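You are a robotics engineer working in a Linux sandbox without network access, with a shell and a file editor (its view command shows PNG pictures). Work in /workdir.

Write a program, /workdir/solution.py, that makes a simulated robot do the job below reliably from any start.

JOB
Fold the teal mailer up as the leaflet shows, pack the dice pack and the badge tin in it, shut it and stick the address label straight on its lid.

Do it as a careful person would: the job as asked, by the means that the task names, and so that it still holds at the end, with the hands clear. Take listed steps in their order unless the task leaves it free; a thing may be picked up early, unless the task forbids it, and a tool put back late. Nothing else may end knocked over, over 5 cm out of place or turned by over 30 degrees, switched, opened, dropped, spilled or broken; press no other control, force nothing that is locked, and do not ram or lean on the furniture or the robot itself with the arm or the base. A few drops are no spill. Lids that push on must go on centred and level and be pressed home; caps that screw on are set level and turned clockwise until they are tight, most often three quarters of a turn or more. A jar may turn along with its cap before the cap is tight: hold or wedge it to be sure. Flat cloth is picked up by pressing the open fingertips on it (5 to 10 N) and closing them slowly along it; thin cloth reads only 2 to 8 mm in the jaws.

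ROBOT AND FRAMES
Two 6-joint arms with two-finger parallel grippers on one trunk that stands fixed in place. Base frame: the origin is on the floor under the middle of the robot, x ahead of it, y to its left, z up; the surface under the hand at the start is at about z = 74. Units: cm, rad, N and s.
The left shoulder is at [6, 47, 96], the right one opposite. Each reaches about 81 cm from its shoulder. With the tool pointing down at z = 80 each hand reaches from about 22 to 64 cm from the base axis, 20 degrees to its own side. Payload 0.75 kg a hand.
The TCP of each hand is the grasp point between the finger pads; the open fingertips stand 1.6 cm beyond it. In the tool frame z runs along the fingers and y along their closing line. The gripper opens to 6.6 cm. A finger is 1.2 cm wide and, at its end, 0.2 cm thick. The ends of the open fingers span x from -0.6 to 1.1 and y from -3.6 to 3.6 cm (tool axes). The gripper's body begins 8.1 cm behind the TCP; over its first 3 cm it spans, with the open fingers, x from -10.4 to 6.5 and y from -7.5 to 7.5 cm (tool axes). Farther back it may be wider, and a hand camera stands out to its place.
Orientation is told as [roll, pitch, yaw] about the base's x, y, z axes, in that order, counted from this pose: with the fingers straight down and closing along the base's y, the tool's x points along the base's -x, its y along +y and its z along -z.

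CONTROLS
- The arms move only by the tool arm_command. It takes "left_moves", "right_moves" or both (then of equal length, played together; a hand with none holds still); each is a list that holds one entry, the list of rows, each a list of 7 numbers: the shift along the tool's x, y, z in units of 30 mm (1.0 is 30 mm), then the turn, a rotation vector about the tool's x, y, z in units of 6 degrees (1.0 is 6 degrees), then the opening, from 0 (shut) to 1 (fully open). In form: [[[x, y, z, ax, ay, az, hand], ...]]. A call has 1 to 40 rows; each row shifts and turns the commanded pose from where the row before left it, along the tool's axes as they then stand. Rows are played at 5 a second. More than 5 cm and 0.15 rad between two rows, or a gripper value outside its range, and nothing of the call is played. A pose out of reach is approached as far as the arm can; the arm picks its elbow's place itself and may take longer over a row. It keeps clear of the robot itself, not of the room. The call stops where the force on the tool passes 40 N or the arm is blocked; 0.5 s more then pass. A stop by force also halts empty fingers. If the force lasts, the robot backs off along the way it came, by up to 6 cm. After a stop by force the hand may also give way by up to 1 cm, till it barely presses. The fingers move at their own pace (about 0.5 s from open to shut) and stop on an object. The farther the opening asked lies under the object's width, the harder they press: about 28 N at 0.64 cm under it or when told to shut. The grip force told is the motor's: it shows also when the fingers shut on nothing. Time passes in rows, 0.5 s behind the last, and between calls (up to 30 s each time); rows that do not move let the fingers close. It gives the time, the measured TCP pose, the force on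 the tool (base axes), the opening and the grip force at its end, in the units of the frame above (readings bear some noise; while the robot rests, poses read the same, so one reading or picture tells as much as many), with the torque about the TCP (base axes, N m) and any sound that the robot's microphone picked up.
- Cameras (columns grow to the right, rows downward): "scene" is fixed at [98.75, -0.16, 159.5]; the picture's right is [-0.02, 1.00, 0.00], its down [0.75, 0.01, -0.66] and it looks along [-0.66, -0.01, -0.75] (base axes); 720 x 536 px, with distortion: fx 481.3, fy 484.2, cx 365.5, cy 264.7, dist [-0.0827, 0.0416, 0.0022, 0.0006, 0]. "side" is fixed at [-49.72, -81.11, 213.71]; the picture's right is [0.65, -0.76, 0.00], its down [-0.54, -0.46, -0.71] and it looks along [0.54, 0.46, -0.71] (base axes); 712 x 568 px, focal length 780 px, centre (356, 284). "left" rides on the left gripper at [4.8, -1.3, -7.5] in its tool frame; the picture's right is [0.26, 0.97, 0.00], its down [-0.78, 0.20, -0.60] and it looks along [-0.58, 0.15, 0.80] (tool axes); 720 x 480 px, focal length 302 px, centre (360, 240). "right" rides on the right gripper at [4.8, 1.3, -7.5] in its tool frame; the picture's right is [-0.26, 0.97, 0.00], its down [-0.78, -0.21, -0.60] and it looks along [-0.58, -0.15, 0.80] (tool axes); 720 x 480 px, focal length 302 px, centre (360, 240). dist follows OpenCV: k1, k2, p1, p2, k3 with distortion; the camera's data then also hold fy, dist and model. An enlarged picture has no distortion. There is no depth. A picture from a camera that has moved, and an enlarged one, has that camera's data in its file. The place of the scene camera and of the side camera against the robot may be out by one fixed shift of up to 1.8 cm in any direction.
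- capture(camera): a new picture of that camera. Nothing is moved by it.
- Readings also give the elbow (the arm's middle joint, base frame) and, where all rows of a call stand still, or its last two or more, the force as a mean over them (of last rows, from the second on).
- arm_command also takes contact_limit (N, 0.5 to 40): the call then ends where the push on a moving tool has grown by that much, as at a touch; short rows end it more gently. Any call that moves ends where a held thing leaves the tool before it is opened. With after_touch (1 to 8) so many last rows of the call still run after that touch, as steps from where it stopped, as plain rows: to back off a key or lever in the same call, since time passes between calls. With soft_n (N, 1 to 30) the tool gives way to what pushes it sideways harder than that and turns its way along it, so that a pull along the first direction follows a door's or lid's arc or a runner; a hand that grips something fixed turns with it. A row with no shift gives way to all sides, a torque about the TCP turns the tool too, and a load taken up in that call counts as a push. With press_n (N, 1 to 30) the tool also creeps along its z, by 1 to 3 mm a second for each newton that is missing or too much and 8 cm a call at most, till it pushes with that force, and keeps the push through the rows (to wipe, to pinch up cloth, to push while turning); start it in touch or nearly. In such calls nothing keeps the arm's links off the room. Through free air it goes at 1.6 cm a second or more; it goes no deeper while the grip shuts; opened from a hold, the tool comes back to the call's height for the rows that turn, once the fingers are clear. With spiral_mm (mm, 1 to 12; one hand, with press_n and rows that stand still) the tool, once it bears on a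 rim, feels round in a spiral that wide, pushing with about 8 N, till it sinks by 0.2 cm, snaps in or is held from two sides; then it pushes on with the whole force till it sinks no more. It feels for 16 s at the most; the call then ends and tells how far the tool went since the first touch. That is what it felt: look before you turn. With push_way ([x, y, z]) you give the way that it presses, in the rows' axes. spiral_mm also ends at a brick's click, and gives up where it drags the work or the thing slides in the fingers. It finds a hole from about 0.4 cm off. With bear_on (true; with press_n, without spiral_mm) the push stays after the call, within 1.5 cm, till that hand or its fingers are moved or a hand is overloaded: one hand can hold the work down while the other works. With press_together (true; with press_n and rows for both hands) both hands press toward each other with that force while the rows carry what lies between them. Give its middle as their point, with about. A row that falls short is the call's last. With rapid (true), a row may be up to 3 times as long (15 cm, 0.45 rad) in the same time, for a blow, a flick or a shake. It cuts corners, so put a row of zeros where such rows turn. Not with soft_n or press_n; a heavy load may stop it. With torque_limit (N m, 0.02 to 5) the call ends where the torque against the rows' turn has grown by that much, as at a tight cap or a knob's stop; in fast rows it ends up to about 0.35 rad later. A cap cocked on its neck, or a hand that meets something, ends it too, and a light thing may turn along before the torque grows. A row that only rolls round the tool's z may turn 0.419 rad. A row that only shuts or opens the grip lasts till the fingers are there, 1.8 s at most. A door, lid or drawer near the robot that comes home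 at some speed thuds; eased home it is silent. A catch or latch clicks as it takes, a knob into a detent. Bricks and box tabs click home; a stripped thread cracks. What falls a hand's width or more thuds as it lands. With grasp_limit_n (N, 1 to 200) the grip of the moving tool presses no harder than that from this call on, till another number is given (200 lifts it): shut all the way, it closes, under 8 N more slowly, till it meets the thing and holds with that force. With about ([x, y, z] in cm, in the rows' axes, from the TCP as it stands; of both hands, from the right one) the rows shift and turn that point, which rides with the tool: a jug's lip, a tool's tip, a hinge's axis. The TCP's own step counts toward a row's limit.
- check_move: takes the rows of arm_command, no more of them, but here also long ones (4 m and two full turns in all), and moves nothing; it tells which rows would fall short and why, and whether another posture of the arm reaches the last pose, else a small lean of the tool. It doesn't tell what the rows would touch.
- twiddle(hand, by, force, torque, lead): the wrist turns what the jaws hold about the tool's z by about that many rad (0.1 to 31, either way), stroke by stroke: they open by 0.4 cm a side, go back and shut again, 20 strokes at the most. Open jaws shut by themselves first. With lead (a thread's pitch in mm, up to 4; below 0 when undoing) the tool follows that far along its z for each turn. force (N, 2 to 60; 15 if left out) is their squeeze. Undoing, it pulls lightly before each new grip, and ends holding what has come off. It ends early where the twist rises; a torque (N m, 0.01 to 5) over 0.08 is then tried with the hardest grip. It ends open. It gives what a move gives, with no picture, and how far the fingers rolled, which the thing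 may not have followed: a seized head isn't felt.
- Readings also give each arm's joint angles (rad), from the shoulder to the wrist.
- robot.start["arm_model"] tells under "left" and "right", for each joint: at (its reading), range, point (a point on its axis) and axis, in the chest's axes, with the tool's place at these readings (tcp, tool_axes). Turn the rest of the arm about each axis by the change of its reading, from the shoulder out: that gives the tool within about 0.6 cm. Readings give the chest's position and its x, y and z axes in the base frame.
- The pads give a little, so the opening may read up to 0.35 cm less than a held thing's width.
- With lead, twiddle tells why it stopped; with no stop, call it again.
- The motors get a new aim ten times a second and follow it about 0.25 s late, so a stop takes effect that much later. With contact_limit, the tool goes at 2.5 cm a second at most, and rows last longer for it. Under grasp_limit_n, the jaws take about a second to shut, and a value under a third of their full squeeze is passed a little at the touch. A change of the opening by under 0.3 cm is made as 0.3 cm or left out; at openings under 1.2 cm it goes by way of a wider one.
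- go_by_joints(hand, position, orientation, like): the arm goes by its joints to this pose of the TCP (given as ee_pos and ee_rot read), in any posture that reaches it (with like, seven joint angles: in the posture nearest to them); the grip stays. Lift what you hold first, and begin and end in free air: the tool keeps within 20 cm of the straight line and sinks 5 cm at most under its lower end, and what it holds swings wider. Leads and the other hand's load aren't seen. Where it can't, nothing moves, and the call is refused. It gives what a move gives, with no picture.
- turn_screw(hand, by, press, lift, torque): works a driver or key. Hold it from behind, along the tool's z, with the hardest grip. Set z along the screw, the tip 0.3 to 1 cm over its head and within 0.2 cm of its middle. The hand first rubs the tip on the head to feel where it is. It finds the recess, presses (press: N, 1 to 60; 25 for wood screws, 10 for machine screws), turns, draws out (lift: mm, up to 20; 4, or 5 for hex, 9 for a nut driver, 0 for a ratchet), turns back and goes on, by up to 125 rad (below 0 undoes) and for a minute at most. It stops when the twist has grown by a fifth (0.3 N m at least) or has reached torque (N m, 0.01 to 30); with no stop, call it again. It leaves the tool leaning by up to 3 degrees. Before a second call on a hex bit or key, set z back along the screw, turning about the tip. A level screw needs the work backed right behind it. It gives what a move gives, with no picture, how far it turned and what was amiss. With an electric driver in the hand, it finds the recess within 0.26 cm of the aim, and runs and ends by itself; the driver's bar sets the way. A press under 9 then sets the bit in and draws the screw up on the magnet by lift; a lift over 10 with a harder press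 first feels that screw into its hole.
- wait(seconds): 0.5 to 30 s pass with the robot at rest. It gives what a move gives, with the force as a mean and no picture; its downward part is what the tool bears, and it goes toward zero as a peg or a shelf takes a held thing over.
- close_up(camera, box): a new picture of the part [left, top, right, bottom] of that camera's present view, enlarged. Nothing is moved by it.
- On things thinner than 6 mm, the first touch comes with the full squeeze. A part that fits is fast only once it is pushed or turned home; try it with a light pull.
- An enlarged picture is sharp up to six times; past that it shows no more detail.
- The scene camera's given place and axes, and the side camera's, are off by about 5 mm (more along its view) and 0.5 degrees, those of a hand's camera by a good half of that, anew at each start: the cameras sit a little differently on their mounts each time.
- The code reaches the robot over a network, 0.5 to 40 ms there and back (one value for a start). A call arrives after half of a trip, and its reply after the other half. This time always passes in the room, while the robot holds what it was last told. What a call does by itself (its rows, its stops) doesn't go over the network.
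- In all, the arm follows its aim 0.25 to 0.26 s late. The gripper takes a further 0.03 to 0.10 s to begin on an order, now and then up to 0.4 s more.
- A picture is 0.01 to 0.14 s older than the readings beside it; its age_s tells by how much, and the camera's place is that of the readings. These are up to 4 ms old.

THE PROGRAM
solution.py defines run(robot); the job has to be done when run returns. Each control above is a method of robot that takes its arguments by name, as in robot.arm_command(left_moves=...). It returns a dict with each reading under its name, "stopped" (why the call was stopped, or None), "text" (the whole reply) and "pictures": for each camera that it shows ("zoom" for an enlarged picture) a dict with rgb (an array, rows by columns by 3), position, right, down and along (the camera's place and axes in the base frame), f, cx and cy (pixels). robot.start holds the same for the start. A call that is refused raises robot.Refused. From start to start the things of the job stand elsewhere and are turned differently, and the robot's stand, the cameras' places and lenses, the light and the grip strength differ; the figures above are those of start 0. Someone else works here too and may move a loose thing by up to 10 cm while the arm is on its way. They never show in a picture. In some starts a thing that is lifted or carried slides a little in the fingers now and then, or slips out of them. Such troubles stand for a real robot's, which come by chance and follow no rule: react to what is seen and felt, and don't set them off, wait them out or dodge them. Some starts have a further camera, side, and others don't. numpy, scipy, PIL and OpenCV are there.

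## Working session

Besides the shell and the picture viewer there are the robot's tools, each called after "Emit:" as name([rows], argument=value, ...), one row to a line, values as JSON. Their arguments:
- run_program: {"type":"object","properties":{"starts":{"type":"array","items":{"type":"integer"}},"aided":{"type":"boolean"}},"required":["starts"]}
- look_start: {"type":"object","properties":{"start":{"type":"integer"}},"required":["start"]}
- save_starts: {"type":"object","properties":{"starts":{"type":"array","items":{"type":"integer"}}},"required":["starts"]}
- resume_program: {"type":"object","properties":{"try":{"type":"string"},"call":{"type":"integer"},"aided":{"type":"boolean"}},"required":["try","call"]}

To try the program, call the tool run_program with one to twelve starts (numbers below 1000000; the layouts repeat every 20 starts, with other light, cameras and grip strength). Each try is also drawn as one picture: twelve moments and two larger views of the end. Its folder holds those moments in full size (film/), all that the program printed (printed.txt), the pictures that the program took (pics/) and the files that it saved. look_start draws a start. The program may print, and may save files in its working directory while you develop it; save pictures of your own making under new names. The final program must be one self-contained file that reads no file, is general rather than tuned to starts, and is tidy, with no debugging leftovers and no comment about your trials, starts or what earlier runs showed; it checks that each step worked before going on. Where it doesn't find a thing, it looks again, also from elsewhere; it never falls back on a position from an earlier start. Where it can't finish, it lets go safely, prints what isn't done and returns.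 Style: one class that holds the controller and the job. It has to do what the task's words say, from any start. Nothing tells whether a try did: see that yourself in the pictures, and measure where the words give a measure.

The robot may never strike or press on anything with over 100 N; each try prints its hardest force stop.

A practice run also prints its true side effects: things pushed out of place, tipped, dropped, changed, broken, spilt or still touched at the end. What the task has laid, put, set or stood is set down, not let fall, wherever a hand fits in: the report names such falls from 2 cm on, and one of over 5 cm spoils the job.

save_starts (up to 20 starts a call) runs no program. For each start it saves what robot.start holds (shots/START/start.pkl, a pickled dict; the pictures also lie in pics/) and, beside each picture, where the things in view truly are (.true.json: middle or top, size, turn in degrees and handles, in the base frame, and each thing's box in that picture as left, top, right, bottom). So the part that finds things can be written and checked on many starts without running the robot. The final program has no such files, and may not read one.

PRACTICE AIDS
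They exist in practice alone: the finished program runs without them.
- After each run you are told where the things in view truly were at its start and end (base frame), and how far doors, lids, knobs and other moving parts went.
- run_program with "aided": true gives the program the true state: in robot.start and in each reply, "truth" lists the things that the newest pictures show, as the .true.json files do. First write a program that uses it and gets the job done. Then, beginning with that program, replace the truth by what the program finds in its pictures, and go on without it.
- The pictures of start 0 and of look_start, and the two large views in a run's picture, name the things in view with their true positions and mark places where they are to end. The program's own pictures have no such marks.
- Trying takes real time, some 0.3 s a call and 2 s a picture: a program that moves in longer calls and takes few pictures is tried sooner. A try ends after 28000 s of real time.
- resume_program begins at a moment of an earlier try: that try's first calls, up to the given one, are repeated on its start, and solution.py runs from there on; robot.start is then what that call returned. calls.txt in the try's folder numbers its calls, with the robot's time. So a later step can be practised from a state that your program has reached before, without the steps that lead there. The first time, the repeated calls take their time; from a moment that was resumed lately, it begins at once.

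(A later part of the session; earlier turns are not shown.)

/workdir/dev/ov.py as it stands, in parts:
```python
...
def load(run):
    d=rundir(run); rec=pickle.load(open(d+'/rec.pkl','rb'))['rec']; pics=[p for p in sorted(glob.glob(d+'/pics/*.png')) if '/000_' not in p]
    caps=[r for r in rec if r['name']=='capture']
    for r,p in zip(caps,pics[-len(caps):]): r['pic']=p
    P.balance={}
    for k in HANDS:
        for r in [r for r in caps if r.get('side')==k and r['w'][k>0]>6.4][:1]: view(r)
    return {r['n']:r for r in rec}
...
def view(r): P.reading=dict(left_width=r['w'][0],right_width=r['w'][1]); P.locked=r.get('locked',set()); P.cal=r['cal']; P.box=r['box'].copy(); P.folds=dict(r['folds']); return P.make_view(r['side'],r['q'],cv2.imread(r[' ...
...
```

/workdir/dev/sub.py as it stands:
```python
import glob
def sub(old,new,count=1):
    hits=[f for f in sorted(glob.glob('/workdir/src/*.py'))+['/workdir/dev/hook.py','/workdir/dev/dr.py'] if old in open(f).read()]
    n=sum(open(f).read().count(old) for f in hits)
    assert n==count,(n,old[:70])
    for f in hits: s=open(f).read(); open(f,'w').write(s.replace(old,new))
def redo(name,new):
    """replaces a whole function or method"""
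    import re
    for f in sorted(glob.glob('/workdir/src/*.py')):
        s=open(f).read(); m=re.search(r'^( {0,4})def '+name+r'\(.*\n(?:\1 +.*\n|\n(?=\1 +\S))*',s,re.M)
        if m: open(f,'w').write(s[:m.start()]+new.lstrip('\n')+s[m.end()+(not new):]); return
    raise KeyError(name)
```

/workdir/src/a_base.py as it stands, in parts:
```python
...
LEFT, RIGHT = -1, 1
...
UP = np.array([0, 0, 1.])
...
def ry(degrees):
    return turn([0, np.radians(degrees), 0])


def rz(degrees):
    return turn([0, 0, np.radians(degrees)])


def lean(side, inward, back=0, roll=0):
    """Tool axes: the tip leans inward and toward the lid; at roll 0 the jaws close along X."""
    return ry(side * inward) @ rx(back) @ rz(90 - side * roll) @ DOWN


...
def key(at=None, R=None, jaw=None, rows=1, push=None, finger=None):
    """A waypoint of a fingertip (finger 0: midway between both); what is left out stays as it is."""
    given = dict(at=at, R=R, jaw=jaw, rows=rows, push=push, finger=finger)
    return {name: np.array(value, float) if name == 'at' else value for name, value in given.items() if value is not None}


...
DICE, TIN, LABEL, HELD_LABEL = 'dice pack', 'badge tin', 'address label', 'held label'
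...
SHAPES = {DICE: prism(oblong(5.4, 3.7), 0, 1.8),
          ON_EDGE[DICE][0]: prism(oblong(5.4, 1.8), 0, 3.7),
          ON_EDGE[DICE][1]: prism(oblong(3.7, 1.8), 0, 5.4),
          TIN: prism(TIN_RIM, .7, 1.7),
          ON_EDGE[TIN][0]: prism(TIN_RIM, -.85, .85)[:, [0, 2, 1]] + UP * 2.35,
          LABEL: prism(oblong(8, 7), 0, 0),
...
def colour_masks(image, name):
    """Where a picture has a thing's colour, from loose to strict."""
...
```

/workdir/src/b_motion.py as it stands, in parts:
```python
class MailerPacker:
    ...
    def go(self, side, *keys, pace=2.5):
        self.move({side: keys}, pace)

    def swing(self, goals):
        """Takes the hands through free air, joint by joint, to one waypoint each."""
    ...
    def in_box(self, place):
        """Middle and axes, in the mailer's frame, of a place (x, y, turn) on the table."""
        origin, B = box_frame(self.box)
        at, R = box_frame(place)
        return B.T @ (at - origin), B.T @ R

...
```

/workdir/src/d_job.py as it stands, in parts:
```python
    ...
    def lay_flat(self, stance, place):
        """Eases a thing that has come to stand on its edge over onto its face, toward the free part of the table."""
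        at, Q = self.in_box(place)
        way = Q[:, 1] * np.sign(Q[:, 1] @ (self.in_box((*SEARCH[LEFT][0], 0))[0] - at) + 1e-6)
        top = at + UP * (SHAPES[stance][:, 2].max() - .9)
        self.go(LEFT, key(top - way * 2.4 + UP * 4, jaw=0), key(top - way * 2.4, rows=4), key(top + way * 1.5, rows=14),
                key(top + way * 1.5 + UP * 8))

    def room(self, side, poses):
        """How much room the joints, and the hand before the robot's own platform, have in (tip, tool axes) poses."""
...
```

```bash
cd /workdir && python3 - <<'EOF'
import sys; sys.path.insert(0,'dev')
from sub import *
redo('lay_flat','''    def lay_flat(self, stance, place):
        """Takes a thing that has come to stand on its edge by its ends, tips it well past its balance and lets go."""
        at, Q = self.in_box(place)
        middle = at + UP * SHAPES[stance][:, 2].max() / 2
        tips = [[(middle + R[:, 2] * .8, R) for R in (about @ lean(LEFT, aside, 0, 180) @ ry(back + half) for half in (-by, by))]
                for aside in (0, 15, -15) for back in (0, 15, -15) for about in (Q, Q @ rz(180)) for by in (25, -25)]
        (grip, R), (over, tipped) = max(tips, key=lambda poses: min(.2, self.room(LEFT, poses)))
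        self.swing({LEFT: key(grip - R[:, 2] * 7 + UP * 4, R, 1)})
        self.go(LEFT, key(grip - R[:, 2] * 7), key(grip, rows=8), key(jaw=0, rows=4), key(rows=2), key(grip + UP * .7, rows=2),
                key(over + UP * .7, tipped), key(over + UP * .2, rows=2))
        self.go(LEFT, key(jaw=1, rows=6), key(over - tipped[:, 2] * 7 + UP * 2))
''')
EOF
cat > /tmp/e6.py <<'EOF'
import sys; sys.path.insert(0,'/workdir/dev')
from ov import *
R=load('140_start6'); ims=[]
for n in (33,63):
    v=view(R[n]); m=colour_masks(v['image'],DICE); ys,xs=np.nonzero(cv2.morphologyEx(m[1].astype(np.uint8),cv2.MORPH_OPEN,np.ones((5,5)))); cx,cy=int(np.median(xs)),int(np.median(ys))
    for a in (v['image'][...,::-1].clip(0,255),*[np.dstack([k*255]*3) for k in m]):
        ims.append(cv2.resize(cv2.getRectSubPix(np.ascontiguousarray(a).astype(np.uint8),(140,140),(cx,cy)),(210,210)))
cv2.imwrite('/workdir/v/a.png',np.hstack(ims))
EOF
python3 /tmp/e6.py
```

```text
(no output)
```

View /workdir/v/a.png

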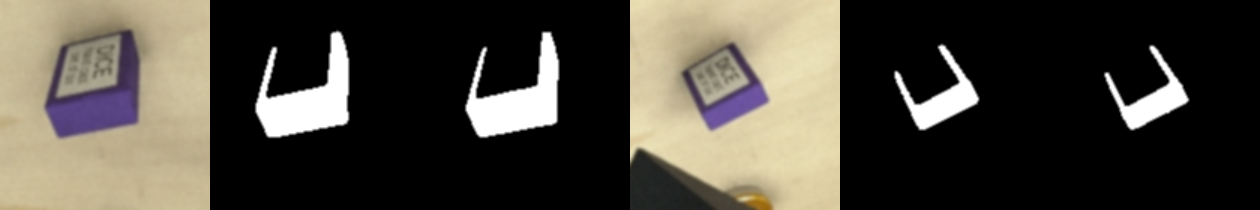

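```bash
cd /workdir && ls && wc -l src/*.py && cat dev/mk && grep -n "def " src/c_vision.py
```

```text
cal.pkl
dev
fit0.py
fit1.py
fit2.py
geo.py
pics
rect.py
runs
shots
solution.py
src
start0
t.py
v
  368 src/a_base.py
  225 src/b_motion.py
  276 src/c_vision.py
  795 src/d_job.py
 1664 total
#!/usr/bin/env python3
# mk final | mk [first last [run]]  (run: resume from that run's mark of stage first)
import sys,glob,pickle,base64
src=''.join(open(f).read() for f in sorted(glob.glob('/workdir/src/*.py')))
import os
a=sys.argv[1:]; peek=[int(x) if x.isdigit() else x for x in os.environ.get('PEEK','').split(',') if x]
if a!=['final']:
    first,last=(int(a[0]),int(a[1])) if a else (0,99); st=''
    if len(a)>2:
        d=glob.glob(f'/workdir/runs/{a[2]}*')[0]; m=pickle.load(open(d+'/rec.pkl','rb'))['marks'][a[3] if len(a)>3 else first]; st=base64.b64encode(pickle.dumps(m)).decode(); print(d.split('/')[-1],'call',m['n'])
    src+=open('/workdir/dev/hook.py').read()+f'\nSTATE={st!r}\nFIRST,LAST,VERBOSE={first},{last},0\nPEEK={peek!r}\n'
if os.environ.get('X') and a!=['final']: src+=open('/workdir/dev/'+os.environ['X']+'.py').read()
open('/workdir/solution.py','w').write(src); compile(src,'solution.py','exec')
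3:    def lens(self, side, cal):
8:    def camera(self, side, q, cal):
13:    def look(self, side):
17:    def make_view(self, side, q, rgb):
36:    def card_frames(self, pose, folds):
41:    def card_depths(self, view, pixels, turns, shifts):
48:    def card_edges(self, view, pose, folds, reach):
66:        def other_card(pixels):
79:    def misfit(self, edges, frames, eye, axes):
85:    def fit_card(self, views, pose, folds, free, reaches=(1.5, 1.5, .9, .5, .3, .2)):
90:        def state(x):
96:            def residuals(x):
104:    def outline_error(self, views, pose, folds):
117:    def search_card(self, views):
119:        def error(pose):
131:    def scan_folds(self, views, scan):
138:        def score(folds):
152:    def survey(self, scan=None):
171:    def free_edges(self, view, pose):
178:            def residuals(x):
186:    def finger_edges(self, view, reach):
194:    def fit_arms(self, sightings):
202:            def residuals(x):
217:    def calibrate(self, outlooks):
241:    def find_thing(self, view, name, floor):
258:                def misfit(place):
```

```bash
cd /workdir && cat src/a_base.py
```

```text
"""Folds the teal mailer, packs the dice pack and the badge tin, shuts it and labels its lid.

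The work is laid out in the mailer's frame: X along the front wall to the robot's right, Y toward the lid,
Z up from the table (cm, degrees, N). The hand cameras first calibrate both arms on the flat blank; from then
on a hinged model of the blank is fitted to their pictures to follow the mailer and to check every fold.
"""
import re
from contextlib import suppress
from itertools import cycle

import cv2
import numpy as np
from scipy.ndimage import map_coordinates
from scipy.optimize import least_squares
from scipy.spatial.transform import Rotation

LEFT, RIGHT = -1, 1
HANDS = {LEFT: 'left', RIGHT: 'right'}
UP = np.array([0, 0, 1.])
DOWN = np.diag([-1., 1, -1])
TABLE = 74.
SQUARE = -np.pi / 2

SHOULDERS = {side: np.array([6., -47 * side, 96]) for side in HANDS}
UPPER_ARM, FOREARM, ELBOW_OFFSET = np.hypot(30, 6), 30., np.arctan2(6, 30)
FLANGE = np.array([[0, 0, 1.], [0, 1, 0], [-1, 0, 0]])
Q_LOW = np.array([-3., -1.78, .52, -3, -1.8, -3])
Q_HIGH = np.array([3., 1.18, 3.07, 3, 2.16, 3])
STIFFNESS = np.array([43, 265, 227, 10, 37, 10.])
SAG = np.array([0, .0028, .0016, .013, 0, 0])
FRICTION = np.array([.0023, .0025, .001, .0033, .0033, .002])
LOAD_FRICTION = np.array([0, .00145, .0017, 0, 0, 0])
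TIP, SPAN = np.array([.31, 0, 1.6]), 6.6
HAND_CORNERS = np.array([(x, y * side, z) for side in HANDS for x, y, z in
                         ((-10.4, 2.3, -8.1), (6.5, 2.8, -7.4), (0, 7.7, -8.1), (-2.4, 5.6, -5.1), (2.3, 5.6, -5.1))])
FINGER_CORNERS = np.array([(x, y, z) for xs, ys, z in (((-.18, .8), (0, .3), 1.6), ((-2.4, 2.3), (0, 2.3), -5.1))
                           for x in xs for y in ys])
FINGER_HUE = np.array([1.02, 1, .91])
PLATFORM, LEAFLET = (18, 83.3), np.array([63, -8, 91.])
FOCAL, CENTRE = 302.1, np.array([359.5, 239.5])

# Calibration of one arm: six joint offsets, a shift of its base, a shift and a turn of its camera.
CAL_SPREAD = np.r_[np.radians([1.5, .7, .7, 3, 1.6, 2.2]), [.5] * 3, [.25] * 3, [.006] * 3]


def vec(*values):
    return np.array(values, float)


def unit(v):
    return np.asarray(v, float) / np.linalg.norm(v)


def turn(rotvec):
    return cv2.Rodrigues(np.asarray(rotvec, float))[0]


def turn_vector(R):
    return Rotation.from_matrix(R).as_rotvec()


def rx(degrees):
    return turn([np.radians(degrees), 0, 0])


def ry(degrees):
    return turn([0, np.radians(degrees), 0])


def rz(degrees):
    return turn([0, 0, np.radians(degrees)])


def lean(side, inward, back=0, roll=0):
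    """Tool axes: the tip leans inward and toward the lid; at roll 0 the jaws close along X."""
    return ry(side * inward) @ rx(back) @ rz(90 - side * roll) @ DOWN


def tilt(side, by, azimuth, roll=0):
    """Tool axes: the tip leans by an angle toward an azimuth counted from inward toward the lid."""
    a = np.radians(azimuth)
    return turn(np.radians(by) * vec(np.sin(a), side * np.cos(a), 0)) @ rz(90 - side * roll) @ DOWN


def lower(R):
    """Which finger's tip is the lower one."""
    return -np.sign(R[2, 1])


def fingertip(opening, finger):
    return TIP + [0, finger * (opening * SPAN / 2 + .1), 0]


def key(at=None, R=None, jaw=None, rows=1, push=None, finger=None):
    """A waypoint of a fingertip (finger 0: midway between both); what is left out stays as it is."""
    given = dict(at=at, R=R, jaw=jaw, rows=rows, push=push, finger=finger)
    return {name: np.array(value, float) if name == 'at' else value for name, value in given.items() if value is not None}


def arm_chain(side, q):
    """TCP, tool axes, and the joints' axes and places in the base frame."""
    shoulder = SHOULDERS[side]
    waist = turn([0, 0, side * q[0]])
    upper = waist @ turn([0, q[1], 0])
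    fore = upper @ turn([0, q[2] - np.pi / 2, 0])
    rolled = fore @ turn([side * q[3], 0, 0])
    hand = rolled @ turn([0, q[4], 0])
    elbow = shoulder + upper @ [6, 0, 30]
    wrist = elbow + fore[:, 0] * FOREARM
    axes = np.array([side * UP, waist[:, 1], waist[:, 1], side * fore[:, 0], rolled[:, 1], side * hand[:, 0]])
    places = np.array([shoulder, shoulder, elbow, wrist, wrist, wrist])
    return wrist + hand[:, 0] * 20, hand @ turn([side * q[5], 0, 0]) @ FLANGE, axes, places


def arm_joints(side, tcp, R):
    """Joint angles for a TCP pose; beyond its reach the arm is stretched toward it."""
    w = tcp - 20 * R[:, 2] - SHOULDERS[side]
    cosine = np.clip((w @ w - UPPER_ARM ** 2 - FOREARM ** 2) / (2 * UPPER_ARM * FOREARM), -1, 1)
    heading, bend = np.arctan2(w[1], w[0]), np.arccos(cosine)
    rise = np.arctan2(np.hypot(w[0], w[1]), w[2]) - np.arctan2(FOREARM * np.sin(bend), UPPER_ARM + FOREARM * cosine)
    M = (turn([0, 0, heading]) @ turn([0, rise + bend - np.pi / 2, 0])).T @ R @ FLANGE.T
    return vec(side * heading, rise - ELBOW_OFFSET, bend + ELBOW_OFFSET, side * np.arctan2(M[1, 0], -M[2, 0]),
               np.arccos(np.clip(M[0, 0], -1, 1)), side * np.arctan2(M[0, 1], M[0, 2]))


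def gravity_torque(side, q):
    tcp, R, axes, places = arm_chain(side, q)
    masses = [((places[1] + places[2]) / 2, .8, 2), ((places[2] + places[3]) / 2, .9, 3),
              (tcp - R[:, 2] * 11 - R[:, 0] * 2.5, .9, 6)]
    return sum((np.cross(axes, at - places) @ -UP) * .098 * kg * (np.arange(6) < joints) for at, kg, joints in masses)


def blank_panels():
    """The flat blank: name -> (parent, point on the crease, crease axis, outline counter-clockwise)."""
    def mirrored(half):
        return half + [(-x, y) for x, y in half[::-1]]

    def flipped(half):
        return [(x, -y) for x, y in half[::-1]]

    panels = {
        'base': (None, None, None, mirrored([(9.33, -5.4), (9.33, 5.4)])),
        'front': ('base', (0, -5.4), (-1, 0, 0), mirrored([(.5, -10.4), (1, -11.28), (9, -11.28), (9, -5.4)])),
        'back': ('base', (0, 5.4), (1, 0, 0), mirrored([(9, 5.4), (9, 11.29)])),
        'lid': ('back', (0, 11.29), (1, 0, 0), mirrored([(8.22, 11.29), (8.22, 21.73)])),
        'tuck': ('lid', (0, 21.73), (1, 0, 0), mirrored([(7.67, 21.73), (7.67, 25), (7.4, 26), (6.67, 26.73), (5.67, 27)]))}
    ear = [(9, 5.74), (13.45, 5.74), (13.9, 6.1), (13.9, 9.5), (11.3, 10.95), (9, 11.05)]
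    tabbed = [(21.57, 1.9), (21.92, 2), (21.92, 3.75), (21.57, 3.85), (21.57, 4.8), (15.92, 5.06)]
    wing = [(8.22, 11.4), (9.32, 11.87), (10.44, 12.56), (11.9, 14.11), (13.14, 16.02), (13.14, 19.3), (8.22, 21.06)]
    for side, hand in HANDS.items():
        for name, parent, crease, outline in (
                ('front ear', 'front', 9, flipped(ear)), ('back ear', 'back', 9, ear), ('wing', 'lid', 8.22, wing),
                ('outer wall', 'base', 9.33, [(9.33, -5.51), (15.23, -5.51), (15.23, 5.51), (9.33, 5.51)]),
                ('wall top', hand + ' outer wall', 15.23, [(15.23, -5.08), (15.92, -5.08), (15.92, 5.08), (15.23, 5.08)]),
                ('inner wall', hand + ' wall top', 15.92, flipped(tabbed) + tabbed)):
            panels[f'{hand} {name}'] = (parent, (side * crease, 0), (0, -side, 0), [(side * x, y) for x, y in outline][::side])
    return panels


PANELS = blank_panels()
NAMES = list(PANELS)
CARD = .3


def panel_frames(folds):
    """Turn and shift of every panel from its place in the flat blank, for crease angles by name."""
    turns, shifts = [np.eye(3)], [np.zeros(3)]
    for name in NAMES[1:]:
        parent, point, axis, _ = PANELS[name]
        R, t = turns[NAMES.index(parent)], shifts[NAMES.index(parent)]
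        Q, p = turn(np.radians(folds.get(name, 0)) * vec(*axis)), vec(*point, CARD / 2)
        turns.append(R @ Q)
        shifts.append(t + R @ (p - Q @ p))
    return np.array(turns), np.array(shifts)


def on_panel(folds, name, x, y, z=CARD / 2):
    """Where a point of the flat blank lies under the given folds, and how its panel is turned."""
    turns, shifts = panel_frames(folds)
    i = NAMES.index(name)
    return shifts[i] + turns[i] @ [x, y, z], turns[i]


def blank_chart():
    """A picture of the flat blank, 20 px per cm, that holds each panel's number and -1 beside the card."""
    chart = np.full((1200, 1200), -1, np.int32)
    for i, name in enumerate(NAMES):
        cv2.fillPoly(chart, [np.round((np.array(PANELS[name][3]) + 30) * 20).astype(np.int32)], i)
    return chart


CHART = blank_chart()


def panel_at(points):
    cell = np.clip(np.round((points[..., :2] + 30) * 20), 0, 1199).astype(int)
    return CHART[cell[..., 1], cell[..., 0]]


def rim_points(outline, gap):
    """Points along a counter-clockwise outline, and the outward normals there."""
    points, normals = [], []
    for a, b in zip(np.array(outline, float), np.roll(outline, -1, 0)):
        count = int(np.linalg.norm(b - a) / gap)
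        for u in (np.arange(count) + .5) / max(count, 1):
            points.append([*(a + (b - a) * u), 0])
            normals.append(unit([b[1] - a[1], a[0] - b[0], 0]))
    return np.array(points), np.array(normals)


def blank_rims():
    rims = [rim_points(PANELS[name][3], .5) for name in NAMES]
    points, normals = (np.vstack(part) for part in zip(*rims))
    panel = np.concatenate([np.full(len(rim[0]), i) for i, rim in enumerate(rims)])
    return points, normals, panel, panel_at(points + normals * .1) < 0


RIM, RIM_NORMAL, RIM_PANEL, RIM_CUT = blank_rims()


def finger_rims():
    """Points on the outline of the open fingers as a hand camera sees them, and the outline's direction."""
    points, directions = [], []
    for finger in (1, -1):
        a, b, c = vec(-.176, 3.338, 1.588), vec(.803, 3.338, 1.588), vec(.803, 3.612, 1.588)
        for start, end, steps in ((a, b, np.linspace(.2, .8, 8)), (a + [-1.05, .282, -3], a, np.linspace(0, .9, 10)),
                                  (c, c + [.538, .975, -2.5], np.linspace(.12, 1, 10))):
            points += [(start + (end - start) * u) * [1, finger, 1] for u in steps]
            directions += [unit(end - start) * [finger, 1, finger]] * len(steps)
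    return np.array(points), np.array(directions)


FINGER_RIM, FINGER_WAY = finger_rims()
GRID = np.mgrid[8:720:16, 8:480:16].reshape(2, -1).T.astype(float)


def project(points, eye, axes):
    """Pixels and depths of points for a hand camera."""
    d = (points - eye) @ axes
    depth = np.maximum(d[..., 2], .5)
    return d[..., :2] / depth[..., None] * FOCAL + CENTRE, depth


def rays(pixels, axes):
    return np.c_[(pixels - CENTRE) / FOCAL, np.ones(len(pixels))] @ axes.T


def across(pixels, ahead):
    """Unit normals of the picture lines from pixels to ahead."""
    t = ahead - pixels
    return np.c_[-t[:, 1], t[:, 0]] / (np.linalg.norm(t, axis=1)[:, None] + 1e-9)


def sample(image, pixels, outside=0.):
    return map_coordinates(image, [pixels[..., 1], pixels[..., 0]], order=1, cval=outside)


def find_edges(image, pixels, normals, reach, hidden):
    """Looks along each normal, reach pixels either way, for the best fall in the image: its place and size."""
    step = np.maximum(reach / 16, .4)[:, None]
    offsets, half = step * np.arange(-16, 17), np.maximum(step, 1.2)

    def along(image, offsets, outside=0.):
        return sample(image, pixels[:, None] + normals[:, None] * offsets[..., None], outside)

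    fall = np.clip(along(image, offsets - half) - along(image, offsets + half), 0, None)
    fall *= (along(hidden, offsets, 1.) < .1) & (np.abs(offsets) <= np.maximum(reach, 2.5)[:, None])
    best = (fall * (1 - .02 * np.abs(np.arange(-16, 17)))).argmax(1)
    weight = fall * (np.abs(offsets - offsets[np.arange(len(best)), best, None]) <= 1.7 * half)
    shift = (weight * offsets).sum(1) / (weight.sum(1) + 1e-9)
    return pixels + normals * shift[:, None], fall.max(1)


def box_frame(pose):
    return vec(pose[0], pose[1], TABLE), turn([0, 0, pose[2]])


def soften(residuals, scale):
    """Residuals whose squares grow only slowly past the scale, so that stray edges count for little."""
    return np.sign(residuals) * scale * np.sqrt(np.log1p((residuals / scale) ** 2))


def prism(outline, low, high):
    return np.array([(x, y, z) for x, y in outline for z in (low, high)], float)


def oblong(length, width):
    return [(x * length / 2, y * width / 2) for x in (-1, 1) for y in (-1, 1)]


DICE, TIN, LABEL, HELD_LABEL = 'dice pack', 'badge tin', 'address label', 'held label'
ON_EDGE = {DICE: (DICE + ' on its side', DICE + ' on its end'), TIN: (TIN + ' on its rim',), LABEL: ()}
FEEDER_TOP, LID_TOP = 7.5, 6.1
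TIN_RIM = [(2.35 * np.cos(a), 2.35 * np.sin(a)) for a in np.arange(20) * np.pi / 10]
SHAPES = {DICE: prism(oblong(5.4, 3.7), 0, 1.8),
          ON_EDGE[DICE][0]: prism(oblong(5.4, 1.8), 0, 3.7),
          ON_EDGE[DICE][1]: prism(oblong(3.7, 1.8), 0, 5.4),
          TIN: prism(TIN_RIM, .7, 1.7),
          ON_EDGE[TIN][0]: prism(TIN_RIM, -.85, .85)[:, [0, 2, 1]] + UP * 2.35,
          LABEL: prism(oblong(8, 7), 0, 0),
          HELD_LABEL: np.array([(4, -3.5, .2), (4, 3.5, -.5), (0, 3.5, -1.3), (-3.75, 3.4, -2.7), (-3.9, -3.45, -1.4)])}
TURNS = {TIN: (0,), HELD_LABEL: (0, 90, 180, 270)}


def colour_masks(image, name):
    """Where a picture has a thing's colour, from loose to strict."""
    red, green, blue = image.transpose(2, 0, 1)
    if name.startswith(DICE):
        return [(np.minimum(red, blue) - green) / (image.max(2) + 25) > level for level in (.04, .09)]
    if name.startswith(TIN):
        rich, lemon = (np.minimum(red, 1.25 * green) - blue) / (red + 25), (green - blue - np.abs(red - green)) / (green + 25)
        return [rich > level for level in (.38, .45, .52, .6)] + [lemon > level for level in (.1, .15, .22)]
    return [blue > level for level in (90, 120, 150, 180, 205, 225, 240)]


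# Places on the table for the stages of the work, and the hand poses (tip, tilt, azimuth, roll) for calibrating.
FOR_LID, FOR_BACK, FOR_FRONT, FOR_REST = (32, 2), (35, 2), (42, 1), (37.2, 2.5)
FOR_SIDE = {LEFT: (38.5, 1), RIGHT: (38.5, 9)}
FIRST_LOOKS = (((13, 4, 17), 15, 30, 0), ((12, -2, 9), 10, 0, -60), ((13, 8, 10), 10, 60, 60),
               ((15, 4, 13), 35, 80, -10), ((12, 8, 13), 30, -50, -90))
SECOND_LOOKS = (((15, -5, 15), 40, 5, 0), ((14, 10, 8), 25, 0, 20), ((17, 14, 9), 50, -5, -30), ((12, 12, 14), 25, 10, 100))
LOW_OUTLOOK, HIGH_OUTLOOK = ((15, -7, 16), 40), ((19, -4, 22), 58)
SEARCH = {LEFT: ((42, 36), (55, 32), (30, 32), (55, 45), (36, 48), (33, 20), (54, 20)),
          RIGHT: ((46, -42), (35, -38), (56, -38), (36, -55), (52, -54))}
SPARE_SPOTS = ((36, 36), (46, 36), (56, 35), (63, 33), (25, 30))
DISC = np.array([(x, y, 0) for x in np.arange(-5, 5.1, .2) for y in np.arange(-5, 5.1, .2) if np.hypot(x, y) < 5])

# The fingertip that curls an inner wall down (x, z, lean, lean back, opening, push): at first, and once it has been bent.
CURL = ((14.5, 10, 20, 16, 1, 0, 0), (11, 9.8, 20, 16, 1, .5, 0), (8, 9, 18, 20, 1, .8, -.3), (6, 7.5, 16, 23, 1, .5, -.8),
        (4.8, 5.8, 14, 25, 1, 0, -1.5), (4.6, 3.8, 12, 26, .95, -.7, -2), (5.3, 2.2, 8, 26, .78, -1.5, -1.5),
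        (6.5, 1.5, 3, 26, .55, -1, 0))
CURL_AGAIN = ((14, 8.5, 48, 0, 1, 0, 0), (9.5, 8.5, 48, 0, 1, .5, 0), (7, 8, 46, 5, .72, 1, 0), (5.8, 6.4, 25, 18, .68, .5, -1),
              (5.2, 3.8, 12, 25, .78, -.5, -2)) + CURL[-2:]
LABEL_SPOT = vec(1.8, -.3, LID_TOP)
LABEL_CORNER = vec(2.9, -2.6, 0)
WIDEST_BEARING = 31  # Beyond it the forearm that lands the label would have to roll past its stop.


def beside(side, x, z):
    """A point in the plane in which the side walls are worked, x out from the middle."""
    return vec(side * x, -1, z)


def inward(side, x, z):
    return vec(-side * x, 0, z)


def on_side(side, angle, r):
    """A point r from the crease along a side wall that stands at an angle."""
    return beside(side, 9.33 + r * np.cos(np.radians(angle)), CARD / 2 + r * np.sin(np.radians(angle)))


def on_wall(end, x, angle, r):
    """A point r from the crease along the front (end -1) or back wall (end 1), and the way that folds it on."""
    cosine, sine = np.cos(np.radians(angle)), np.sin(np.radians(angle))
    return vec(x, end * (5.4 + r * cosine), CARD / 2 + r * sine), vec(0, -end * sine, cosine)


def tuck_grip(side, lid, tuck):
    """Fingertip and tool axes of a hand pinching the tuck flap from beyond its edge."""
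    at, _ = on_panel({'back': 90, 'lid': lid, 'tuck': tuck}, 'tuck', side * 2.5, 23.85)
    return at, rx(lid + tuck) @ (lean(RIGHT, 20, 0, 90) if side == RIGHT else lean(LEFT, 12, 0, -90))


def flap_grip(folds, name, x, y, yaw):
    """Fingertip and tool axes of the left hand pinching a flap by its faces."""
    at, Q = on_panel(folds, name, x, y)
    return at, Q @ rz(yaw) @ np.array([[0, 0, 1.], [1, 0, 0], [0, 1, 0]])
```

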